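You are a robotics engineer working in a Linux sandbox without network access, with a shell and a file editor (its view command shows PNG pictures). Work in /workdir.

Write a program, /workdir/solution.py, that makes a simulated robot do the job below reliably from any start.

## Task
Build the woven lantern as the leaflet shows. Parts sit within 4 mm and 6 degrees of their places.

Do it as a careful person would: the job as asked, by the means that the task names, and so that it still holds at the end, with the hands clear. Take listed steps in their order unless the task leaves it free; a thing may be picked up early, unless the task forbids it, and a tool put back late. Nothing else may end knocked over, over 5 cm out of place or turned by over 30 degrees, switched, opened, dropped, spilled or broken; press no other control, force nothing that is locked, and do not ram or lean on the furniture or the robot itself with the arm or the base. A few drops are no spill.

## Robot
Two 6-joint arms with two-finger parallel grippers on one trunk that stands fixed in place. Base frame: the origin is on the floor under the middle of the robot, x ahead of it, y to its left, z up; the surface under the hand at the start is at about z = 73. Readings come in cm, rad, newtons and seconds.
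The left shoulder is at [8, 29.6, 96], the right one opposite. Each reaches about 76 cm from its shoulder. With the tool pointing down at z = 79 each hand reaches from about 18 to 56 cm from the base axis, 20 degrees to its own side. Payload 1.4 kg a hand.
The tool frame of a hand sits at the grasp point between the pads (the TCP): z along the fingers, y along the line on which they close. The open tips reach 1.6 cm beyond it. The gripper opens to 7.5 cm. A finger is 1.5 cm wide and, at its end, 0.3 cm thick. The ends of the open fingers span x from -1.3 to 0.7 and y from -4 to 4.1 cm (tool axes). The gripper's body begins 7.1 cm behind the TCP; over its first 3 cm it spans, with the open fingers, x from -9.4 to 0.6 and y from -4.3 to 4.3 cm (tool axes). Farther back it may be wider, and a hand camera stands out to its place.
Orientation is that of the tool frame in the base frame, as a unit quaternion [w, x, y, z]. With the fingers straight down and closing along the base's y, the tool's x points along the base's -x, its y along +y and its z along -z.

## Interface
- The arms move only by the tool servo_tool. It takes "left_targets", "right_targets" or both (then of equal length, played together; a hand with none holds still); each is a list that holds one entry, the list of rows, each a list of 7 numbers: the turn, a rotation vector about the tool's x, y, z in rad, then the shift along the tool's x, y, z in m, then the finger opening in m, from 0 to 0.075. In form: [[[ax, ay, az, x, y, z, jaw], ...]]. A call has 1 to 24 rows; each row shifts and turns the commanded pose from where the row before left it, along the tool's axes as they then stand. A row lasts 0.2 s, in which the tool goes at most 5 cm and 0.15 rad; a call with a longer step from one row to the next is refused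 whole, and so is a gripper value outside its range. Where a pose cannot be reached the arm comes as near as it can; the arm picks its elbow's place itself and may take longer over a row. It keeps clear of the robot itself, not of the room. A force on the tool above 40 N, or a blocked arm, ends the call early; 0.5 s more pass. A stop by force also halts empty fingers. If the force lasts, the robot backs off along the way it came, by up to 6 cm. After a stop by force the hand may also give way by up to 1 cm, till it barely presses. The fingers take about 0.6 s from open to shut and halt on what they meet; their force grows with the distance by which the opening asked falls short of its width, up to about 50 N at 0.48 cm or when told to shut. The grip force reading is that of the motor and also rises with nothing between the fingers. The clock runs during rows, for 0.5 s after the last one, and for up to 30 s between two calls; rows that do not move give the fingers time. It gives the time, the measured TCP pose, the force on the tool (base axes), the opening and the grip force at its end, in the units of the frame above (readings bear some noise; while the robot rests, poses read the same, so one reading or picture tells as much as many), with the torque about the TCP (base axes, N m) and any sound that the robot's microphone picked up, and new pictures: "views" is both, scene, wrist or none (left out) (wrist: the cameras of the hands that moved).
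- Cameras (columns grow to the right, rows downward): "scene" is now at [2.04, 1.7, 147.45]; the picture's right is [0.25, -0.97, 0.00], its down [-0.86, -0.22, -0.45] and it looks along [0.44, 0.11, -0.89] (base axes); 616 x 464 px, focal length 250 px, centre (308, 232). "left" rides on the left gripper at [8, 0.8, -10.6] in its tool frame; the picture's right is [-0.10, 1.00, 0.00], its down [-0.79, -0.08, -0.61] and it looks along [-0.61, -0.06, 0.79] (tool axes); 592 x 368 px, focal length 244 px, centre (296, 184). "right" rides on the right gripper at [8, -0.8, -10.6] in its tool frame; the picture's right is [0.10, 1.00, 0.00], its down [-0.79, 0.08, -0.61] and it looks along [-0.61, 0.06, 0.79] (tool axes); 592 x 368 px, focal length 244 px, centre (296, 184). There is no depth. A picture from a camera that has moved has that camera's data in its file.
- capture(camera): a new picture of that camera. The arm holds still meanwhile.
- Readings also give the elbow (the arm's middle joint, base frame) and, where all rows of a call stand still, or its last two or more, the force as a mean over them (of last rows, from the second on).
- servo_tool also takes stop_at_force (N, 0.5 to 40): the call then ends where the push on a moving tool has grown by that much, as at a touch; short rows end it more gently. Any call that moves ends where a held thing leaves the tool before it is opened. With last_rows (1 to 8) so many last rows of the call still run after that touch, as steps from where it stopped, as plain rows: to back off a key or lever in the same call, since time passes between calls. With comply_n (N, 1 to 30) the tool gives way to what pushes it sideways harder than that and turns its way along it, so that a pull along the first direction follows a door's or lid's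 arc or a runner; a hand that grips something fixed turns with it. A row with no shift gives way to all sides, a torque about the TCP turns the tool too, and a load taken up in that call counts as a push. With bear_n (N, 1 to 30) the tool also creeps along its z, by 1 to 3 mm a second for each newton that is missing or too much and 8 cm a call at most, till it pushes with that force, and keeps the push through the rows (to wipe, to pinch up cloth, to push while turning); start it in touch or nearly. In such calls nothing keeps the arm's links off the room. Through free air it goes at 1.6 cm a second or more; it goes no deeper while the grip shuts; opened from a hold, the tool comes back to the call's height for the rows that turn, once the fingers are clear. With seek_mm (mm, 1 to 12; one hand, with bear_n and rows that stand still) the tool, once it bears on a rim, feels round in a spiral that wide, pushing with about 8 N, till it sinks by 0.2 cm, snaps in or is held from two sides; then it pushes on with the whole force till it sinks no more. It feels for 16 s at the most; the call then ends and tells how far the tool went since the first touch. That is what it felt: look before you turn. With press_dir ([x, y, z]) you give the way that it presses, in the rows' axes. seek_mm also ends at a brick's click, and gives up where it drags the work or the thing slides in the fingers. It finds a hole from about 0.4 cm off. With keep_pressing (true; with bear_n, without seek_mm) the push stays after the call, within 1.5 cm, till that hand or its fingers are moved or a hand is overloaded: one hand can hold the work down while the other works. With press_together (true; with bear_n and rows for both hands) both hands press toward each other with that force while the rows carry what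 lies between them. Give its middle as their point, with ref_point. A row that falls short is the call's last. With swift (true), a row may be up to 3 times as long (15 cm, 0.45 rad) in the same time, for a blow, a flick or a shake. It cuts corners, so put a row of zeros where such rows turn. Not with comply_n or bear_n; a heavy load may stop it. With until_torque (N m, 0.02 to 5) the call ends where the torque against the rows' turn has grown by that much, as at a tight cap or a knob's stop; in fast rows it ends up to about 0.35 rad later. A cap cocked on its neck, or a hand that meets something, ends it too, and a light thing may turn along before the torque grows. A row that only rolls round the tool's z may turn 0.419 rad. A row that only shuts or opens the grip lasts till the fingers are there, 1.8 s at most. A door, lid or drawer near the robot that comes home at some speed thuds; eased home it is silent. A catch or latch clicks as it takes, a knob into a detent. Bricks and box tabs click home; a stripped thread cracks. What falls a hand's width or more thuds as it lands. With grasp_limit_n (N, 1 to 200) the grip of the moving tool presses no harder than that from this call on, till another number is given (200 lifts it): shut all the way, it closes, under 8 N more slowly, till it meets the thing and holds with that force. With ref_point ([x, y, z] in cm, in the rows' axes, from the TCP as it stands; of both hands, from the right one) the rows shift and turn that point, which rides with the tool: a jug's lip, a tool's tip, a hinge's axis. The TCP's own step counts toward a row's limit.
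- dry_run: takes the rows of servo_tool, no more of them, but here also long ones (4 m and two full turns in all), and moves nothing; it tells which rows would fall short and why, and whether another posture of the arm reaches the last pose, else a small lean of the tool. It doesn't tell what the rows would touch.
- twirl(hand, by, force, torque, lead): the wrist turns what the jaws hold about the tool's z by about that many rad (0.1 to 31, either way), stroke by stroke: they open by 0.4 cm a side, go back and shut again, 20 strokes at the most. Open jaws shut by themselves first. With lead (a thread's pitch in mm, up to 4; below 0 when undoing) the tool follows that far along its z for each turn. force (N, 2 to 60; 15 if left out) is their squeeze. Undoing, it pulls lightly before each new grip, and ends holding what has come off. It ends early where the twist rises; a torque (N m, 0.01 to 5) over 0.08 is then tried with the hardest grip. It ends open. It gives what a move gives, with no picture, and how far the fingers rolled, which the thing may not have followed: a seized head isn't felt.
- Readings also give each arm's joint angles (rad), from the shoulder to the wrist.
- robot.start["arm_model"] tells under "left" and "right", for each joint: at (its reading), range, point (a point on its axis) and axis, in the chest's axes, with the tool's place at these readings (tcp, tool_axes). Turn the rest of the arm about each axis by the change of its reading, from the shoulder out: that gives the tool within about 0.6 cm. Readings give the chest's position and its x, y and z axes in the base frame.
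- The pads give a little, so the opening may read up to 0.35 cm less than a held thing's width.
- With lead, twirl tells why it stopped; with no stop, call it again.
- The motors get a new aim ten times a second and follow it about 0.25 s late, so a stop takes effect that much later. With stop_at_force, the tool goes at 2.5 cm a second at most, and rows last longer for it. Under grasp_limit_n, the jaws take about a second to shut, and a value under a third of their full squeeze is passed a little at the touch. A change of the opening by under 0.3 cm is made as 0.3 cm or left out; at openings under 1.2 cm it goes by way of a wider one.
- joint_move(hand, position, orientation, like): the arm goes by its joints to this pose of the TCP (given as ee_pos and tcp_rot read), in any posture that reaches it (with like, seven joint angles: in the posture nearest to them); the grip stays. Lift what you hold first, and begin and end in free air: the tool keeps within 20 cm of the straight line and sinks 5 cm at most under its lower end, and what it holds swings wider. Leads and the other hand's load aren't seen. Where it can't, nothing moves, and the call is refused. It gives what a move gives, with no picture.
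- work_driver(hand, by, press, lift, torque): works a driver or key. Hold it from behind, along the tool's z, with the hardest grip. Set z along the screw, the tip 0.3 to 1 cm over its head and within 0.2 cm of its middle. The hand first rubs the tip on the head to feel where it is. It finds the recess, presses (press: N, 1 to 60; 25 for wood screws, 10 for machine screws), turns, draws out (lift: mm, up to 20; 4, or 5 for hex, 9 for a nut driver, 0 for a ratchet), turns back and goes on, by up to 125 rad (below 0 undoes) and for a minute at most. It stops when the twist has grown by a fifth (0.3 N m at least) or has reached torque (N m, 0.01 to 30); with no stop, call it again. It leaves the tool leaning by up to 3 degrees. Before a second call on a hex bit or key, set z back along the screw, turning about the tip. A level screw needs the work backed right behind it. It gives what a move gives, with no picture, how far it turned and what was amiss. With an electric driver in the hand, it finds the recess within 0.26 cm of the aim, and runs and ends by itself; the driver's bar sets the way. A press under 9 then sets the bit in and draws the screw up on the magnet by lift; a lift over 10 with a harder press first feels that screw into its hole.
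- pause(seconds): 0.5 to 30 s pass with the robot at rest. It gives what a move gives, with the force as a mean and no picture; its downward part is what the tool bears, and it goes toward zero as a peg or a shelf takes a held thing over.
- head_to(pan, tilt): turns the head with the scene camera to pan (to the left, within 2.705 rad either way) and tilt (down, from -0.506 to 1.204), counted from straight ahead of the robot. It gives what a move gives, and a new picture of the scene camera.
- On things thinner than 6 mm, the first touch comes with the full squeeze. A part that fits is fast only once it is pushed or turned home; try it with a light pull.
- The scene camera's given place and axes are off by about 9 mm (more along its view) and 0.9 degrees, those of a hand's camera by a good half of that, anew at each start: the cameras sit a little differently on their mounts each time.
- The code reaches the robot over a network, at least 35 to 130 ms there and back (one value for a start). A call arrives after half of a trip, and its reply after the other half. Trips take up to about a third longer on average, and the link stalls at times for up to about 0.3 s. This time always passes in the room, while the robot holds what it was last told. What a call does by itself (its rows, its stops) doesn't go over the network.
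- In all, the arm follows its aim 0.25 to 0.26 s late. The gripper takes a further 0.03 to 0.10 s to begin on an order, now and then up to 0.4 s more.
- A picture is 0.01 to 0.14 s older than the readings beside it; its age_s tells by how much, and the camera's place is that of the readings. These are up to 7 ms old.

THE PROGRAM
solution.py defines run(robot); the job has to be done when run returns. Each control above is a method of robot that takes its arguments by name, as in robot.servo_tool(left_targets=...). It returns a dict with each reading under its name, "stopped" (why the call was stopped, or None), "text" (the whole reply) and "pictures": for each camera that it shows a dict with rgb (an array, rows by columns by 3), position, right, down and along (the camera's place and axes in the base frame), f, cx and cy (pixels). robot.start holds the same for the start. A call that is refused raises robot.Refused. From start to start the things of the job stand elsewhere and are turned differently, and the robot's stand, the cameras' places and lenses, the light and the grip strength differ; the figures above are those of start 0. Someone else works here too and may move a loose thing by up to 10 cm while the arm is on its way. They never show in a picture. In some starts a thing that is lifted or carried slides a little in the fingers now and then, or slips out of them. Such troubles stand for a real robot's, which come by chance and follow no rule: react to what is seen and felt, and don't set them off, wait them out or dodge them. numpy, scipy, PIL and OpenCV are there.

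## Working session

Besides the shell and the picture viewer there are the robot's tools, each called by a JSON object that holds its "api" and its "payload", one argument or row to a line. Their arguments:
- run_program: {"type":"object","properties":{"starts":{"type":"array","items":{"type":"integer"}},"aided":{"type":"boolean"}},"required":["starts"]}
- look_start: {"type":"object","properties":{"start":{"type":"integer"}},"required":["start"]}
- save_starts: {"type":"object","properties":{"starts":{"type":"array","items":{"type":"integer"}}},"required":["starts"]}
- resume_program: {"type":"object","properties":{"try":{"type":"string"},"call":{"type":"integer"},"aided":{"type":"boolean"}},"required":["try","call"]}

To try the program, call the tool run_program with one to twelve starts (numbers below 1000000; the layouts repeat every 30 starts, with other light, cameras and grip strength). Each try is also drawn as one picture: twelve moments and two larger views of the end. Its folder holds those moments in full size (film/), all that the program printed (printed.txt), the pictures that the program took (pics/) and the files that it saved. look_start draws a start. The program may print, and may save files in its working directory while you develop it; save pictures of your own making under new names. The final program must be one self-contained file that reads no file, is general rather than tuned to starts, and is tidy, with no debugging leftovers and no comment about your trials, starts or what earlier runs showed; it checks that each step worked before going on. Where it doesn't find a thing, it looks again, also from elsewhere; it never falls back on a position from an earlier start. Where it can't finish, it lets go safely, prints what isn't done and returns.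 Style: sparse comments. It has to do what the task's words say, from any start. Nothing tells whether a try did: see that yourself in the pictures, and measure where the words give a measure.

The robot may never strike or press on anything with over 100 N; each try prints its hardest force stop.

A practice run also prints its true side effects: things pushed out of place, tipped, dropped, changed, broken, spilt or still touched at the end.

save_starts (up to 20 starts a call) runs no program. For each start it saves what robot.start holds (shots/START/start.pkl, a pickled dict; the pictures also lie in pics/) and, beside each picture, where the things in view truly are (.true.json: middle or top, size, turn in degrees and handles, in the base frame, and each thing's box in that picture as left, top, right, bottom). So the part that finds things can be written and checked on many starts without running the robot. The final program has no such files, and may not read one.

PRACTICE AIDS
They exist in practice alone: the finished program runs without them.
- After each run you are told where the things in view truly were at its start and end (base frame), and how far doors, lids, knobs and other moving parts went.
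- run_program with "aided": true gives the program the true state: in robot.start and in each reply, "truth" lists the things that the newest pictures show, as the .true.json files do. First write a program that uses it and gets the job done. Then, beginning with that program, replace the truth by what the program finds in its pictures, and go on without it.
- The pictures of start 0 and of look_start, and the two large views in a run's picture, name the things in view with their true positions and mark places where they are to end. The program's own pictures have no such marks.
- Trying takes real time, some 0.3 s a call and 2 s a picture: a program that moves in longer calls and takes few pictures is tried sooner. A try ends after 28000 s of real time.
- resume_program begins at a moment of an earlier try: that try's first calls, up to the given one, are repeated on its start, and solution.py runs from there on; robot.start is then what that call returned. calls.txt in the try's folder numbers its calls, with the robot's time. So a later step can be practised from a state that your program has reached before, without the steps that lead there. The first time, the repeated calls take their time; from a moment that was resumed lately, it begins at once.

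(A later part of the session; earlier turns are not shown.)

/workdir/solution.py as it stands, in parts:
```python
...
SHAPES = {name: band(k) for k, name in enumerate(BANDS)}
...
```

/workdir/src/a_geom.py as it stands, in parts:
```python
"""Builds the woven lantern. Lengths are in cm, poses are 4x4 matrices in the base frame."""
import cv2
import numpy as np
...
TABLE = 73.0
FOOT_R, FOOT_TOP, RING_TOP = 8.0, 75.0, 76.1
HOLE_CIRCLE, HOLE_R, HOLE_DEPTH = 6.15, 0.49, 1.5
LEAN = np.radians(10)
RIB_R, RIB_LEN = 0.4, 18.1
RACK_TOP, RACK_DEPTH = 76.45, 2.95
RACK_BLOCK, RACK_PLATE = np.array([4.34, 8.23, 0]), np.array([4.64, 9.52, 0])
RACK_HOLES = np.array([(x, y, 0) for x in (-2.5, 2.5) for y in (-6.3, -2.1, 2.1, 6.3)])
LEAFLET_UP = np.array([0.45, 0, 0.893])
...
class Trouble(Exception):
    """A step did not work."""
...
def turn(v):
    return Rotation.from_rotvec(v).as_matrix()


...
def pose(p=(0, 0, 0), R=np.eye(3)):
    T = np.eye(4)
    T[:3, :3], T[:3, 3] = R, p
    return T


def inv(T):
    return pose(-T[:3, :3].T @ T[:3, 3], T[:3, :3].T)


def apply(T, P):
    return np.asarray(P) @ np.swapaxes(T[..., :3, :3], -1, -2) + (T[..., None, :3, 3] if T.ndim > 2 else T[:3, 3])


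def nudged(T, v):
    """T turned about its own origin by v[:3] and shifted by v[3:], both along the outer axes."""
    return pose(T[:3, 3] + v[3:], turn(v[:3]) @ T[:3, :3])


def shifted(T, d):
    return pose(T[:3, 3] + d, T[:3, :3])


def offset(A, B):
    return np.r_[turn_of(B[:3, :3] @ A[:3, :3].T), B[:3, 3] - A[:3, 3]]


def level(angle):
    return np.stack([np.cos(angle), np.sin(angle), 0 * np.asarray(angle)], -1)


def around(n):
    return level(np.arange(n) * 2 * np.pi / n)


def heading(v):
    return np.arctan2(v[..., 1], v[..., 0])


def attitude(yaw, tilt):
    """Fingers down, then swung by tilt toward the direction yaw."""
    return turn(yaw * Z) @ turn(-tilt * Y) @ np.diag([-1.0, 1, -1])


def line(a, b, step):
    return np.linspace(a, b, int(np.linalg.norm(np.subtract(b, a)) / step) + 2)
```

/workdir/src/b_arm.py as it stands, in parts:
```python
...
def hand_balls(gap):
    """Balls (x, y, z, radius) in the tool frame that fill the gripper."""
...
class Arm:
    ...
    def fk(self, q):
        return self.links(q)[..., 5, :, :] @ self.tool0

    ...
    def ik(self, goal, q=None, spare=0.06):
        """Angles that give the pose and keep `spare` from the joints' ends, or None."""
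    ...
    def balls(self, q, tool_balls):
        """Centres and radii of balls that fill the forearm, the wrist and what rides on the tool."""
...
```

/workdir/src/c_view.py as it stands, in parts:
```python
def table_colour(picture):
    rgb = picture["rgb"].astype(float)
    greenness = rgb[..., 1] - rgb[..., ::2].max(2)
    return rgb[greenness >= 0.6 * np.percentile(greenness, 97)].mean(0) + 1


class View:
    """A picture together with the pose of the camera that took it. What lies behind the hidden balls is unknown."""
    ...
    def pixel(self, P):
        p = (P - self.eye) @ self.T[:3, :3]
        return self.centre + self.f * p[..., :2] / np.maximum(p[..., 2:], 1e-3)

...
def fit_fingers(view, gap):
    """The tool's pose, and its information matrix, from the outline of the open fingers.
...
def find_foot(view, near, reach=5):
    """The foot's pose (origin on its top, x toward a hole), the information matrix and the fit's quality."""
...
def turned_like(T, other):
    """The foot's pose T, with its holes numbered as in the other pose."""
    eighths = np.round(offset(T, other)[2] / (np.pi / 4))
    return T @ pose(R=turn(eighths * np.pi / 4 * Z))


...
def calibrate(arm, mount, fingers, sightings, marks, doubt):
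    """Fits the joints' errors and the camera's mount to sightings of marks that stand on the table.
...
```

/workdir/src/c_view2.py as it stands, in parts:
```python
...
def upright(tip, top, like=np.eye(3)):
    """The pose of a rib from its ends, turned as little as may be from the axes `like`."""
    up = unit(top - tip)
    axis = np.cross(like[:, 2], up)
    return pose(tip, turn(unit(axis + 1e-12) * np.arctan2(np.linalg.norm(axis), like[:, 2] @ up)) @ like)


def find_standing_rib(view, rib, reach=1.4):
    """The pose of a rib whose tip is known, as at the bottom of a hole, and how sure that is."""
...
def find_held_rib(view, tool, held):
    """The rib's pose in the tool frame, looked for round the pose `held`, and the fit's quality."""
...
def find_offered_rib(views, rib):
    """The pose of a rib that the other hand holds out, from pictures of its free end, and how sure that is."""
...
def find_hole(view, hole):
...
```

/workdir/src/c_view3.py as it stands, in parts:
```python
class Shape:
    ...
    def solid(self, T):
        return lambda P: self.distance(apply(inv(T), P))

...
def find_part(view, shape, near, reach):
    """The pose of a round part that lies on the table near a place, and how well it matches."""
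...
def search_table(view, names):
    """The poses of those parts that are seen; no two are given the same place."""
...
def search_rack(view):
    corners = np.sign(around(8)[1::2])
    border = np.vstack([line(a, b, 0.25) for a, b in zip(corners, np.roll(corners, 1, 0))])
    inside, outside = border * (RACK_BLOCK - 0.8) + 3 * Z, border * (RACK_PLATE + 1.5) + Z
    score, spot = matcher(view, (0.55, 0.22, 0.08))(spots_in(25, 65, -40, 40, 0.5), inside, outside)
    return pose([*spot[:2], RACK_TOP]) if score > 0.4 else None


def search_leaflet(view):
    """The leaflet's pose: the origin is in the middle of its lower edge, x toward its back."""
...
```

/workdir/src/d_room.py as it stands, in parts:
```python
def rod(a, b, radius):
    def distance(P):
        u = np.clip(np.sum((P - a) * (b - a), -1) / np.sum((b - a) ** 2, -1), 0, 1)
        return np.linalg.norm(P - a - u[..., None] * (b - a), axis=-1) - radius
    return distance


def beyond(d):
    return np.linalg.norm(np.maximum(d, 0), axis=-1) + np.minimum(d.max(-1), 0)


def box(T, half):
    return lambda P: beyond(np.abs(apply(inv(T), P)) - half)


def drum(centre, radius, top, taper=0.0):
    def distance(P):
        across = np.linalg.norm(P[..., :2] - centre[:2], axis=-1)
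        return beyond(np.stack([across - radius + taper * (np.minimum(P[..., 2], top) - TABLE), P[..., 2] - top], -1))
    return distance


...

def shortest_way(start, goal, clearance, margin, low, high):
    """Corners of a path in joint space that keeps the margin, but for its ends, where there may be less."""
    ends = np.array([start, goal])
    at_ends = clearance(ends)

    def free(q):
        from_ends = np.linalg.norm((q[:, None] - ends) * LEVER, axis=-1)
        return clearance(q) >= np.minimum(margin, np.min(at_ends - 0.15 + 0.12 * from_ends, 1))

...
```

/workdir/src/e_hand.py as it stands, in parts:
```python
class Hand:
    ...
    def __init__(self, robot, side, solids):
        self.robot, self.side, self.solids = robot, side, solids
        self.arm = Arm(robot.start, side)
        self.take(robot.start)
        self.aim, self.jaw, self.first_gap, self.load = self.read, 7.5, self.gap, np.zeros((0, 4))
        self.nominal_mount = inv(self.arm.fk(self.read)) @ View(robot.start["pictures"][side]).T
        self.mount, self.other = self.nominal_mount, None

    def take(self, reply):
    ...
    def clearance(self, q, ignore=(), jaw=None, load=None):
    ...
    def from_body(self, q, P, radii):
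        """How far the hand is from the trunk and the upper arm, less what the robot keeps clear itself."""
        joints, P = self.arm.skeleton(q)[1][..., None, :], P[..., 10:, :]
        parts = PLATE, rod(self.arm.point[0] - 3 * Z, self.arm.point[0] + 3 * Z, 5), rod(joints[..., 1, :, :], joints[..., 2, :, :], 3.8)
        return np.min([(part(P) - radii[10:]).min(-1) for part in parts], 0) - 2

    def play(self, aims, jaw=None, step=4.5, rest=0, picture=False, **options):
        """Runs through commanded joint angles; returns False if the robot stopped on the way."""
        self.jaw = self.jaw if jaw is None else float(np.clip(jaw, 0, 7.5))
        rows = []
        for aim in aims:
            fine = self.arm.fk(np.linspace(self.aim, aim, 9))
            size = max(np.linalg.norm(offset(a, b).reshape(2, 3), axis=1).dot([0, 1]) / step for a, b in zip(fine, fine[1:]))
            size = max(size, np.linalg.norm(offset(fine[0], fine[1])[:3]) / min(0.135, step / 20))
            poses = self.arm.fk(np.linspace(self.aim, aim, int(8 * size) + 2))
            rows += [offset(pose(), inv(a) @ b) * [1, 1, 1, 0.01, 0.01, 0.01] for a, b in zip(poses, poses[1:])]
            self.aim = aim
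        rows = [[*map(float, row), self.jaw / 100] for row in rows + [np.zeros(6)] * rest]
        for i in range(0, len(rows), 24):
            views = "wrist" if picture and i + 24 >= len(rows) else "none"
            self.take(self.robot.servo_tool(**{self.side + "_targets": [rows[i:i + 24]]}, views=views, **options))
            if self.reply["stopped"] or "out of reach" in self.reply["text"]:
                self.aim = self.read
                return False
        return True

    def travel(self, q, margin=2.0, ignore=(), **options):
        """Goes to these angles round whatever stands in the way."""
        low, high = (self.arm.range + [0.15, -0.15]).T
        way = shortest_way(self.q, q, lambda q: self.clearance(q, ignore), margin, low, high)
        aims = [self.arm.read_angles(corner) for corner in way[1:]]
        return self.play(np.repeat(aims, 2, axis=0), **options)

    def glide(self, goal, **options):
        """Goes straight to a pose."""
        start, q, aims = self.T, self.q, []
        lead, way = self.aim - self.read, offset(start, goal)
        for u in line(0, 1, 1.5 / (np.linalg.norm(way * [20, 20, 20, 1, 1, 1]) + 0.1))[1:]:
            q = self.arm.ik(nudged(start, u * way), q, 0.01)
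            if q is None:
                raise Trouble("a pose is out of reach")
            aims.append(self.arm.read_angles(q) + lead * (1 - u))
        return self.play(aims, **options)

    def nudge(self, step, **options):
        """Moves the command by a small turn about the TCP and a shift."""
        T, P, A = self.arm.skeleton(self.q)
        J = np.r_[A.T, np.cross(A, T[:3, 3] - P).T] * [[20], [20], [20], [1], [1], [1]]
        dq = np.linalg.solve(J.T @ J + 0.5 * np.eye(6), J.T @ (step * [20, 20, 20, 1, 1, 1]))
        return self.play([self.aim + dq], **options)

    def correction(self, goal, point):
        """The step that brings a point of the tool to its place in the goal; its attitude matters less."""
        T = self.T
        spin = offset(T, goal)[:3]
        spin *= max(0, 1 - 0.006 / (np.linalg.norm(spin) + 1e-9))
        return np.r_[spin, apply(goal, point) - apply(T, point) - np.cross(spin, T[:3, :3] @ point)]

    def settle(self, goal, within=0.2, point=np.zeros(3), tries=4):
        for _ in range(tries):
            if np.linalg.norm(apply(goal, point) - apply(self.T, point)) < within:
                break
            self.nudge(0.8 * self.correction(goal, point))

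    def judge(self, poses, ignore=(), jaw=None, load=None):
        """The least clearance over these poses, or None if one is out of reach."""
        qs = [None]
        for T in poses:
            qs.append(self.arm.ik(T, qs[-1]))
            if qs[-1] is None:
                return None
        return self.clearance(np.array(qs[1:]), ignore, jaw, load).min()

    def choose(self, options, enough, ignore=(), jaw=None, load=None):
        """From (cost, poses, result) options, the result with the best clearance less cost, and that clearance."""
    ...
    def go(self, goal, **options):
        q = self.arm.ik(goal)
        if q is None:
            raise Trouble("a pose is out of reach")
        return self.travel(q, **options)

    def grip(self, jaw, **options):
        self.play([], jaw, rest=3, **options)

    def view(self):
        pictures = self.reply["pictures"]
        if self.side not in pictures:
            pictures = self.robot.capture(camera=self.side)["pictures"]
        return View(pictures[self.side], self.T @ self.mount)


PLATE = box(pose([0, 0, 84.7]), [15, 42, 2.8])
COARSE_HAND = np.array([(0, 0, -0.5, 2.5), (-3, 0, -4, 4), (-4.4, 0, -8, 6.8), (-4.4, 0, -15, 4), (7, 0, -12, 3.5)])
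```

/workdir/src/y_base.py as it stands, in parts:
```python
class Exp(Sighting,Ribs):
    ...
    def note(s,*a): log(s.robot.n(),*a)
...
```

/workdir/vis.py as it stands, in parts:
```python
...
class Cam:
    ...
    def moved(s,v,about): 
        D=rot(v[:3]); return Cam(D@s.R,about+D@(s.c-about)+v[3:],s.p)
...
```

```bash
cd /workdir && python3 - <<'E'
def sub(p,*pairs):
    s=open(p).read()
    for a,b in pairs:
        assert a in s,(p,a[:60]); s=s.replace(a,b)
    open(p,'w').write(s)
sub('src/e_hand.py',
("""        self.aim, self.jaw, self.first_gap, self.load = self.read, 7.5, self.gap, np.zeros((0, 4))
        self.nominal_mount = inv(self.arm.fk(self.read)) @ View(robot.start["pictures"][side]).T
        self.mount, self.other = self.nominal_mount, None
""","""        self.aim, self.jaw, self.first_gap = self.read, 7.5, self.gap
        self.table = table_colour(robot.start["pictures"][side])
        self.nominal_mount = inv(self.arm.fk(self.read)) @ View(robot.start["pictures"][side]).T
        self.mount, self.other, self.calibrated = self.nominal_mount, None, False
        self.hold(None, None)

    def hold(self, name, held):
        \"\"\"Notes what is in the fingers, and its pose in the tool frame.\"\"\"
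        self.holds, self.held = name, held
        self.load = NO_BALLS if name is None else rib_balls(held) if name == "rib" else SHAPES[name].balls(held)

    def check_hold(self):
        if self.holds and abs(self.gap - self.jaw) < 0.25:
            name = self.holds
            self.hold(None, None)
            raise Trouble(f"the {name} is not in the fingers")
"""),
("""        parts = PLATE, rod(self.arm.point[0] - 3 * Z, self.arm.point[0] + 3 * Z, 5), rod(joints[..., 1, :, :], joints[..., 2, :, :], 3.8)
        return np.min([(part(P) - radii[10:]).min(-1) for part in parts], 0) - 2
""","""        shoulder = rod(self.arm.point[0] - 3 * Z, self.arm.point[0] + 3 * Z, 6.5)
        upper_arm = rod(joints[..., 1, :, :], joints[..., 2, :, :], 5.3)
        return np.min([(part(P) - radii[10:]).min(-1) for part in (PLATE, shoulder, upper_arm)], 0) - 0.8
"""),
("""np.linalg.norm(offset(a, b).reshape(2, 3), axis=1).dot([0, 1]) / step""","""np.linalg.norm(offset(a, b)[3:]) / step"""),
("""            self.take(self.robot.servo_tool(**{self.side + "_targets": [rows[i:i + 24]]}, views=views, **options))
            if self.reply["stopped"] or "out of reach" in self.reply["text"]:
                self.aim = self.read
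                return False
        return True
""","""            self.take(self.robot.servo_tool(**{self.side + "_targets": [rows[i:i + 24]]}, views=views, **options))
            if self.reply["stopped"] or "out of reach" in self.reply["text"]:
                self.aim = self.read
                self.check_hold()
                raise Trouble(f"the {self.side} arm was held up")
        self.check_hold()
"""),
('''"""Runs through commanded joint angles; returns False if the robot stopped on the way."""''','''"""Runs through commanded joint angles."""'''),
("        return self.play(np.repeat","        self.play(np.repeat"),
("        return self.play(aims, **options)","        self.play(aims, **options)"),
("        return self.play([self.aim + dq], **options)","        self.play([self.aim + dq], **options)"),
("        return self.travel(q, **options)","        self.travel(q, **options)"),
('''        """The least clearance over these poses, or None if one is out of reach."""''','''        """The least clearance over these poses, from the joints' ends too, or None if one is out of reach."""'''),
("""        return self.clearance(np.array(qs[1:]), ignore, jaw, load).min()
""","""        qs = np.array(qs[1:])
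        return min(self.clearance(qs, ignore, jaw, load).min(), 12 * np.abs(qs[..., None] - self.arm.range).min())
"""),
("""    def grip(self, jaw, **options):
        self.play([], jaw, rest=3, **options)

    def view(self):
        pictures = self.reply["pictures"]
        if self.side not in pictures:
            pictures = self.robot.capture(camera=self.side)["pictures"]
        return View(pictures[self.side], self.T @ self.mount)
""","""    def grip(self, jaw):
        self.play([], jaw, rest=3)

    def let_go(self, jaw):
        self.hold(None, None)
        self.grip(jaw)

    def park(self):
        s = np.sign(self.arm.point[0, 1])
        goal = pose([10, 53 * s, 102], attitude(1.4 * s, 0))
        if np.linalg.norm(offset(self.T, goal)) > 3:
            self.go(goal)

    def view(self, hidden=None):
        \"\"\"The newest picture; with hidden balls given, the fingers are masked as well.\"\"\"
        pictures = self.reply["pictures"]
        if self.side not in pictures:
            pictures = self.robot.capture(camera=self.side)["pictures"]
        hidden = () if hidden is None else np.vstack([hidden, moved(hand_balls(self.gap), self.T)])
        return View(pictures[self.side], self.T @ self.mount, self.table, hidden)
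"""),
("PLATE = box(","NO_BALLS = np.zeros((0, 4))\nPLATE = box("))
sub('src/d_room.py',("def shortest_way","""def moved(balls, T):
    return np.c_[apply(T, balls[:, :3]), balls[:, 3]]


def rib_balls(rib):
    return np.c_[apply(rib, line(0 * Z, RIB_LEN * Z, 0.75)), np.full(26, RIB_R)]


def rib_solid(rib):
    return rod(rib[:3, 3], apply(rib, (RIB_LEN - RIB_R) * Z), RIB_R + 0.05)


def shortest_way"""),
("""def drum(centre, radius, top, taper=0.0):
    def distance(P):
        across = np.linalg.norm(P[..., :2] - centre[:2], axis=-1)
        return beyond(np.stack([across - radius + taper * (np.minimum(P[..., 2], top) - TABLE), P[..., 2] - top], -1))
    return distance
""","""def drum(centre, radius, top):
    return lambda P: beyond(np.stack([np.linalg.norm(P[..., :2] - centre[:2], axis=-1) - radius, P[..., 2] - top], -1))


def leaflet_solid(T):
    board, stand = box(T @ pose([10, 0, 13]), [10.5, 21.5, 14]), T[:3, :3] @ np.cross(LEAFLET_UP, Y)
    return lambda P: np.maximum(board(P), (P - T[:3, 3]) @ stand - 0.5)
"""))
E
cat > src/f_calib.py <<'E'
class Sighting:
    """The steps that tell where the things and the hands truly are."""

    def furnish(self):
        """Builds the room's solids from what is known."""
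        self.solids.clear()
        self.solids["table"] = lambda P: P[..., 2] - TABLE
        self.solids["sill"] = lambda P: 82 - P[..., 0]
        self.solids["leaflet"] = leaflet_solid(self.leaflet)
        self.solids["foot"] = drum(self.foot[:3, 3], FOOT_R, FOOT_TOP + 0.2)
        self.solids["ring"] = drum(self.foot[:3, 3], 2.4, RING_TOP + 5.7 * ("candle" in self.placed))
        self.solids["block"] = box(self.rack @ pose(-2.5 * Z), RACK_PLATE + 2.5 * Z)
        self.solids.update({("rack", slot): rib_solid(self.racked(slot)) for slot in self.slots})
        self.solids.update({("rib", hole): rib_solid(self.planted(hole)) for hole in self.holes})
        self.solids.update({name: SHAPES[name].solid(self.seat(name)) for name in self.placed})
        self.solids.update({name: SHAPES[name].solid(T) for name, T in self.at.items()})

    def scene_views(self):
        for hand in self.hands:
            hand.park()
        for pan, tilt in ((0.25, 1.0), (0, 1.1), (0.5, 0.9)):
            view = View(self.robot.head_to(pan=pan, tilt=tilt)["pictures"]["scene"])
            view.T = shifted(view.T, self.scene_error)
            yield view

    def get_bearings(self):
        """Finds everything with the scene camera, then calibrates the left hand on the foot and the rack."""
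        self.scene_error = np.zeros(3)
        for view in self.scene_views():
            found, rack, leaflet = search_table(view, SHAPES), search_rack(view), search_leaflet(view)
            if "foot" in found and rack is not None and leaflet is not None:
                break
        else:
            raise Trouble("the foot, the rack or the leaflet is not to be seen")
        self.foot, self.rack, self.leaflet = shifted(found.pop("foot"), (FOOT_TOP - TABLE) * Z), rack, leaflet
        self.at, seen = found, self.foot
        self.furnish()
        self.foot, self.rack = self.calibrate_hand(self.left, [
            (self.foot, find_foot, ((0, 0, 17), (0.7, 0.35, 14), (0, 0.6, 16), (-0.7, 0.35, 14))),
            (self.rack, find_rack, ((0, 0.3, 20), (0.5, 0.6, 19)))], [0.02, 1, 1])
        self.scene_error = offset(seen, self.foot)[3:]
        self.note("bearings", self.foot[:3, 3], self.rack[:3, 3], self.scene_error, list(found))
        self.leaflet = shifted(leaflet, self.scene_error)
        self.at = {name: shifted(T, self.scene_error) for name, T in found.items()}
        self.furnish()

    def ready(self, hand):
        """Makes way for this hand, and calibrates it on the rack before its first use."""
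        hand.other.park()
        if not hand.calibrated:
            views = (0, 0.15, 22), (0.7, 0.45, 19), (0, 0.7, 20), (-0.7, 0.45, 19)
            self.calibrate_hand(hand, [(self.rack, find_rack, views)], [0.002, 0.05, 0.05])

    def calibrate_hand(self, hand, marks, doubt):
        """Looks at marks, given as (pose, finder, views), from several sides; returns their poses."""
        fingers = fit_fingers(View(self.robot.start["pictures"][hand.side], hand.nominal_mount), hand.first_gap)
        hand.mount, sightings, poses = inv(fingers[0]) @ hand.nominal_mount, [], [mark[0] for mark in marks]
        for mark, (_, find, views) in enumerate(marks):
            for yaw, tilt, distance in views:
                if self.look_at(hand, poses[mark][:3, 3], yaw, tilt, distance):
                    view = hand.view()
                    T, information, quality = find(view, poses[mark])
                    self.note("sight", hand.side, mark, offset(poses[mark], T), quality)
                    if quality > 0.5:
                        sightings.append((mark, hand.read, view.T, T, information))
                        hand.mount, poses, misfit = calibrate(hand.arm, hand.nominal_mount, fingers, sightings, poses, doubt)
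            if 2 * sum(sighting[0] == mark for sighting in sightings) < len(views):
                raise Trouble("the hand's camera does not find the foot or the rack")
        self.note("zero", np.degrees(hand.arm.zero), hand.arm.shift, misfit)
        if misfit > 2.5:
            raise Trouble("the sightings do not agree")
        hand.calibrated = True
        return poses

    def lookout(self, hand, spot, yaw, tilt, distance, ignore=()):
        """Angles from which the hand's camera sees the spot well, as near as may be to the pose asked."""
        changes = np.mgrid[-1.6:1.61:0.4, -0.8:0.81:0.2, 0:13:4].reshape(3, -1).T
        screens = [solid for name, solid in self.solids.items() if name not in ignore and name[0] not in ("rib", "rack")]
        for swing, more, farther in changes[np.argsort(np.abs(changes) @ [1.1, 1.3, 0.07], kind="stable")]:
            R = attitude(hand.arm.bearing(spot) + yaw + swing, tilt + more)
            T = pose(spot - R @ [-2, 0, distance + farther], R)
            sight = line(spot + 2 * Z, (T @ hand.mount)[:3, 3], 1.0)[4:]
            if min(solid(sight).min() for solid in screens + [PLATE]) > 1:
                q = hand.arm.ik(T)
                if q is not None and hand.clearance(q, jaw=7.5) > (2 if hand.calibrated else 4):
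                    return q
        return None

    def look_at(self, hand, *where):
        q = self.lookout(hand, *where)
        if q is not None:
            hand.travel(q, 1.8 if hand.calibrated else 3.5, jaw=None if hand.holds else 7.5, rest=1, picture=True)
        return q is not None

    def locate(self, hand, name):
        """Takes a close look at a loose part."""
        for yaw in (0, 0.7):
            if self.look_at(hand, self.at[name][:3, 3], yaw, 0.3, 13, [name]):
                T, score = find_part(hand.view(NO_BALLS), SHAPES[name], self.at[name], 4)
                self.note("locate", hand.side, name, offset(self.at[name], T)[3:], score)
                if score > 0.5:
                    self.at[name] = T
                    return self.furnish()
        del self.at[name]
        self.furnish()
        raise Trouble(f"the {name} is not where it was seen")

    def survey(self, name=None):
        """Looks for all loose parts anew, and for the named one from other places too."""
        names = [other for other in list(SHAPES)[1:] if other not in self.placed]

        def search(view):
            found = search_table(view, names)
            self.at.update({n: T for n, T in found.items() if self.solids["foot"](T[:3, 3]) > 0})
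            self.furnish()
            self.note("survey", {n: T[:2, 3] for n, T in found.items()})
            return name is None or name in self.at

        if any(map(search, self.scene_views())):
            return
        names = [name]
        for spot in [np.array([x, y, TABLE]) for x in (20, 58, 40) for y in (15, 35, 55, -10, -30)]:
            hand = self.left if spot[1] > 0 else self.right
            hand.other.park()
            if self.look_at(hand, spot, 0, 0.2, 22) and search(hand.view(NO_BALLS)):
                return
        raise Trouble(f"the {name} is nowhere to be seen")

    def refind_foot(self):
        self.ready(self.left)
        for yaw in (0, 0.7, -0.7):
            if self.look_at(self.left, self.foot[:3, 3], yaw, 0.3, 20, list(SHAPES) + ["ring"]):
                T, _, quality = find_foot(self.left.view(), self.foot, 11)
                self.note("foot", offset(self.foot, turned_like(T, self.foot)), quality)
                if quality > 0.4:
                    yaw = heading(turned_like(T, self.foot)[:3, 0])
                    self.foot = pose([*T[:2, 3], FOOT_TOP], turn(yaw * Z))
                    return self.furnish()
        raise Trouble("the foot is not to be seen")


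E
cat > src/g_ribs.py <<'E'
def top_grip(slant):
    """A rib's pose in the frame of a tool that holds it by its top, its tip slanted toward the camera."""
    R = attitude(0, slant).T
    return pose(np.array([-0.2, 0, 0.3]) - (RIB_LEN - 1.1) * R[:, 2], R)


class Ribs:
    """The steps that carry the ribs from the rack to the foot. Only the left hand plants them."""

    def racked(self, slot):
        return pose(apply(self.rack, RACK_HOLES[slot] - RACK_DEPTH * Z))

    def planted(self, hole, lean=LEAN + 0.04):
        """The pose of a rib that stands in this hole of the foot."""
        out = self.foot[:3, :3] @ around(8)[hole]
        return pose(self.foot[:3, 3] + HOLE_CIRCLE * out, turn(lean * np.cross(out, Z))) @ pose(-HOLE_DEPTH * Z)

    def top_grips(self, hand):
        """Grips on a rib's top, the best first. The left camera has to see the rib's tip."""
        if hand is self.right:
            return [top_grip(slant) for slant in np.radians([30, 38, 22, 46])]
        camera = View(self.robot.start["pictures"]["left"], hand.mount)
        grips = [top_grip(slant) for slant in np.radians(np.arange(25, 10, -0.5))]
        return [min(grips, key=lambda held: abs(camera.pixel(held[:3, 3])[1] - row)) for row in (36, 27, 20)]

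    def draw_plan(self, hand, slot, rib):
        """The poses above, on and after the grip of a rib in the rack, with that grip; and their clearance."""
        bearing, options = hand.arm.bearing(rib[:3, 3]), []
        steps = pose(3.3 * Z, turn(-0.04 * Y)), pose(), pose(3.8 * Z, turn(-0.045 * Y))
        for rank, held in enumerate(self.top_grips(hand)):
            for yaw in np.radians([0, 12, -12, 25, -25, 40, -40]):
                poses = [rib @ pose(R=turn((bearing + yaw) * Z)) @ step @ inv(held) for step in steps]
                options.append((0.6 * abs(yaw) + 0.15 * rank, poses, (*poses, held)))
        return hand.choose(options, 1.2, [("rack", slot), "arm"], 2.8)

    def add_rib(self):
        if not self.left.holds and not self.right.holds:
            self.fetch_rib()
        if self.left.holds and not self.good_grip:
            self.hand_over(self.left)
        if self.right.holds:
            self.hand_over(self.right)
        shoulder = self.left.arm.point[0]
        self.plant_rib(max(set(range(8)) - self.holes, key=lambda hole: np.linalg.norm(self.planted(hole)[:3, 3] - shoulder)))

    def fetch_rib(self):
        for least in (0.7, 0.3):
            for hand in self.hands:
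                for slot in sorted(self.slots, key=lambda slot: np.linalg.norm(self.racked(slot)[:3, 3] - hand.arm.point[0])):
                    if self.draw_plan(hand, slot, self.racked(slot))[1] > least:
                        return self.draw_rib(hand, slot)
        raise Trouble("no rib is in reach")

    def draw_rib(self, hand, slot):
        self.ready(hand)
        first = self.draw_plan(hand, slot, self.racked(slot))[0]
        if first is None:
            raise Trouble("a rib is out of reach")
        hand.go(first[0], jaw=2.8, rest=1, picture=True)
        rib, sure = find_standing_rib(hand.view(), self.racked(slot))
        self.note("rack", hand.side, slot, apply(rib, RIB_LEN * Z) - self.racked(slot)[:3, 3], sure)
        if sure < 0.9:
            raise Trouble("a rib is not in its place in the rack")
        _, grip, lifted, held = self.draw_plan(hand, slot, rib)[0] or first
        self.grasp_rib(hand, grip, held)
        self.slots.remove(slot)
        self.furnish()
        hand.glide(lifted, step=1.2)

    def grasp_rib(self, hand, grip, held):
        hand.glide(grip, step=1.5)
        hand.settle(grip, 0.15)
        hand.grip(0)
        if not 0.4 < hand.gap < 1:
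            hand.grip(2.8)
            raise Trouble("the fingers missed a rib")
        hand.hold("rib", shifted(held, (inv(hand.T) @ grip)[:3, 3] * [1, 0, 1]))
        self.good_grip = True

    def meeting(self, giver):
        """Where a rib is held out level to the other hand: its pose, the giver's pose and the taker's poses."""
        taker, best = giver.other, (0, None)
        held, across = self.top_grips(taker)[0], np.sign(taker.arm.point[0, 1])
        spins = [pose(R=turn(angle * Z)) for angle in np.radians(np.arange(0, 360, 20))]
        for swing, rise, x in itertools.product((0, 0.4, -0.4), (0, 0.4, -0.4), (34, 40)):
            up = np.cos(rise) * level(across * (np.pi / 2 + swing)) + np.sin(rise) * Z
            rib = upright([x, 0, 107] - RIB_LEN / 2 * up, [x, 0, 107] + RIB_LEN / 2 * up)
            offers = [rib @ spin @ pose(RIB_LEN * Z, turn(np.pi * X)) @ inv(giver.held) for spin in spins]
            offer, room = giver.choose([(0, [T, shifted(T, -4 * up)], T) for T in offers], 4, ["arm"])
            if room > best[0]:
                steps = [(pose(7 * Z, turn(s * 0.6 * Z)), pose(3.5 * Z), pose()) for s in (-1, 1)]
                takes = [[rib @ spin @ step @ inv(held) for step in some] for spin in spins for some in steps]
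                take, also = taker.choose([(0, poses, poses) for poses in takes], 4, ["arm"], 2.8)
                best = max(best, (min(room, also), (rib, offer, take, held)), key=lambda option: option[0])
                if best[0] > 2.5:
                    break
        if best[1] is None:
            raise Trouble("the hands cannot meet")
        return best[1]

    def hand_over(self, giver):
        taker = giver.other
        self.ready(taker) if not taker.calibrated else taker.park()
        rib, offer, (aside, before, grip), held = self.meeting(giver)
        giver.go(offer)
        rib = rib @ pose(R=(inv(rib) @ grip @ held)[:3, :3])
        rib = nudged(rib, np.zeros(6))
        rib = giver.T @ inv(offer) @ rib
        taker.go(aside, jaw=2.8, rest=1, picture=True)
        views = [taker.view()]
        taker.glide(before, step=2.5, rest=1, picture=True)
        seen, sure = find_offered_rib(views + [taker.view()], rib)
        self.note("offer", giver.side, apply(seen, RIB_LEN * Z) - apply(rib, RIB_LEN * Z), offset(rib, seen)[:3], sure)
        if sure < 0.8:
            raise Trouble("the rib that is held out is not to be seen")
        self.grasp_rib(taker, seen @ inv(held), held)
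        giver.let_go(2.8)
        giver.glide(shifted(giver.T, -4 * rib[:3, 2]), step=1.5)
        giver.park()

    def hole_options(self, hole):
        """Ways to plant a rib: it hovers with its tip beside the hole, so that the camera sees both."""
        hand, seat = self.left, self.planted(hole, LEAN - 0.01)
        mouth, bearing = apply(seat, HOLE_DEPTH * Z), hand.arm.bearing(seat[:3, 3])
        others = [solid for name, solid in self.solids.items() if name[0] == "rib" or name == "ring"]
        for yaw in np.radians(np.arange(-60, 61, 10)):
            R = seat[:3, :3] @ turn((bearing + yaw) * Z)
            eye = (pose(mouth, R) @ inv(hand.held) @ hand.mount)[:3, 3]
            sight = (eye - mouth) / ((eye - mouth) @ R[:, 2])
            for side, back in itertools.product((1, -1), (0, 0.06)):
                tip = mouth + 1.3 * sight + 1.35 * side * R[:, 1]
                hover = upright(tip, mouth + 1.3 * sight + R @ [-back * RIB_LEN, 0, RIB_LEN], R)
                lines = np.vstack([line(end + sight, eye, 0.5) for end in (mouth, tip)])
                hidden = any(solid(lines).min() < 0.55 for solid in others)
                poses = [T @ inv(hand.held) for T in (hover, pose(mouth, R @ turn(-back * Y)), pose(seat[:3, 3], R))]
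                yield 0.5 * abs(yaw) + 3 * back + hidden, poses, (poses[0], R, back, sight)

    def plant_rib(self, hole):
        hand = self.left
        self.ready(hand)
        expected = apply(self.planted(hole), HOLE_DEPTH * Z)
        for attempt in range(6):
            choice, room = hand.choose(self.hole_options(hole), 0.7, ["foot", "table"], 1.4, NO_BALLS)
            if choice is None or room < 0:
                break
            hover, R, back, sight = choice
            if attempt:
                hand.glide(hover, step=1, rest=1, picture=True)
            else:
                hand.go(hover, margin=1.5, rest=1, picture=True)
            view = hand.view()
            held, sure = find_held_rib(view, hand.T, hand.held)
            mouth, quality = find_hole(view, expected)
            self.note("over", hole, round(room, 2), mouth - expected, round(quality, 2), held[:3, 3], apply(held, RIB_LEN * Z), round(sure, 2))
            if quality < 0.4 or np.linalg.norm(mouth - expected) > 0.7:
                raise Trouble("a hole of the foot is not in its place")
            if sure < 0.25:
                break
            hand.hold("rib", held)
            aim = mouth + 0.04 * max(attempt - 1, 0) * level(2.4 * attempt)

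            def at(height):
                tip = aim + height * R[:, 2] + max(height + 0.2, 0) * (sight - R[:, 2])
                return pose(tip, R @ turn(-back * np.clip(1 + height, 0, 1) * Y)) @ inv(held)

            if self.insert(at, aim, R[:, 2], 2.3) > 1.0:
                return self.release_rib(hole, mouth - expected)
            hand.glide(at(0.9), step=0.7)
        self.good_grip = False
        raise Trouble("a rib does not go into its hole")

    def insert(self, at, mouth, up, deepest):
        """Lowers the load in short steps along at(height) until it is held up; returns how deep it has got."""
        hand, tip = self.left, self.left.held[:3, 3]
        hand.glide(at(1.15), step=1)
        height = asked = (apply(hand.T, tip) - mouth) @ up
        waits = 0
        while (hand.force @ up < 3.2 or height > 0.6) and height - asked < 0.8 and height > -deepest:
            aside = np.linalg.norm(apply(at(height), tip) - apply(hand.T, tip))
            wait = height > 0.1 and aside > 0.08 + 0.25 * height and waits < 6
            step = 0 if wait else 0.35 if height > 0.7 else 0.25
            gain = 0.6 if height > -0.3 else 0.3
            hand.nudge(offset(at(height), at(height - step)) + gain * hand.correction(at(height), tip))
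            height, asked, waits = (apply(hand.T, tip) - mouth) @ up, asked - step, waits + wait
            self.note("   in", round(asked, 2), round(height, 2), apply(hand.T, tip) - apply(at(height), tip), round(hand.force @ up, 1))
        hand.play([hand.aim + 0.5 * (hand.read - hand.aim)])
        return -height

    def release_rib(self, hole, error):
        """Leans the planted rib straight toward the middle, lets it go and sees that it stands."""
        hand, goal = self.left, shifted(self.planted(hole, LEAN + 0.02), error)
        top, up = apply(hand.held, RIB_LEN * Z), goal[:3, 2]
        for _ in range(5):
            amiss = np.cross(up, np.cross(apply(goal, RIB_LEN * Z) - apply(hand.T, top), up))
            self.note("   top", amiss)
            if np.linalg.norm(amiss) < 0.13:
                break
            hand.nudge(0.8 * np.r_[np.cross(up, amiss) / RIB_LEN, amiss])
        hand.let_go(1.5)
        hand.glide(shifted(hand.T, 3.4 * up), step=1.2, picture=True)
        rib, sure = find_standing_rib(hand.view(), shifted(self.planted(hole), error), 0.9)
        self.note("stands", hole, apply(rib, RIB_LEN * Z) - apply(self.planted(hole), RIB_LEN * Z) - error, sure)
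        if sure < 0.7:
            raise Trouble("a rib does not stand in its hole")
        self.holes.add(hole)
        self.furnish()


E
sed -i 's/^import cv2/import itertools\n\nimport cv2/' src/a_geom.py
python3 - <<'E'
p='/workdir/src/g_ribs.py'; s=open(p).read()
s=s.replace("""        self.ready(taker) if not taker.calibrated else taker.park()
        rib, offer, (aside, before, grip), held = self.meeting(giver)
        giver.go(offer)
        rib = rib @ pose(R=(inv(rib) @ grip @ held)[:3, :3])
        rib = nudged(rib, np.zeros(6))
        rib = giver.T @ inv(offer) @ rib
""","""        if not taker.calibrated:
            self.ready(taker)
        self.ready(giver)
        offer, (aside, before, grip), held = self.meeting(giver)
        giver.go(offer, rest=1)
        rib = giver.T @ inv(offer) @ grip @ held
""").replace("(rib, offer, take, held)), key","(offer, take, held)), key").replace("Where a rib is held out level to the other hand: its pose, the giver's pose and the taker's poses.","How a rib is held out to the other hand: the giver's pose, the taker's poses and the taker's grip.")
open(p,'w').write(s)
E
```

```text
(no output)
```

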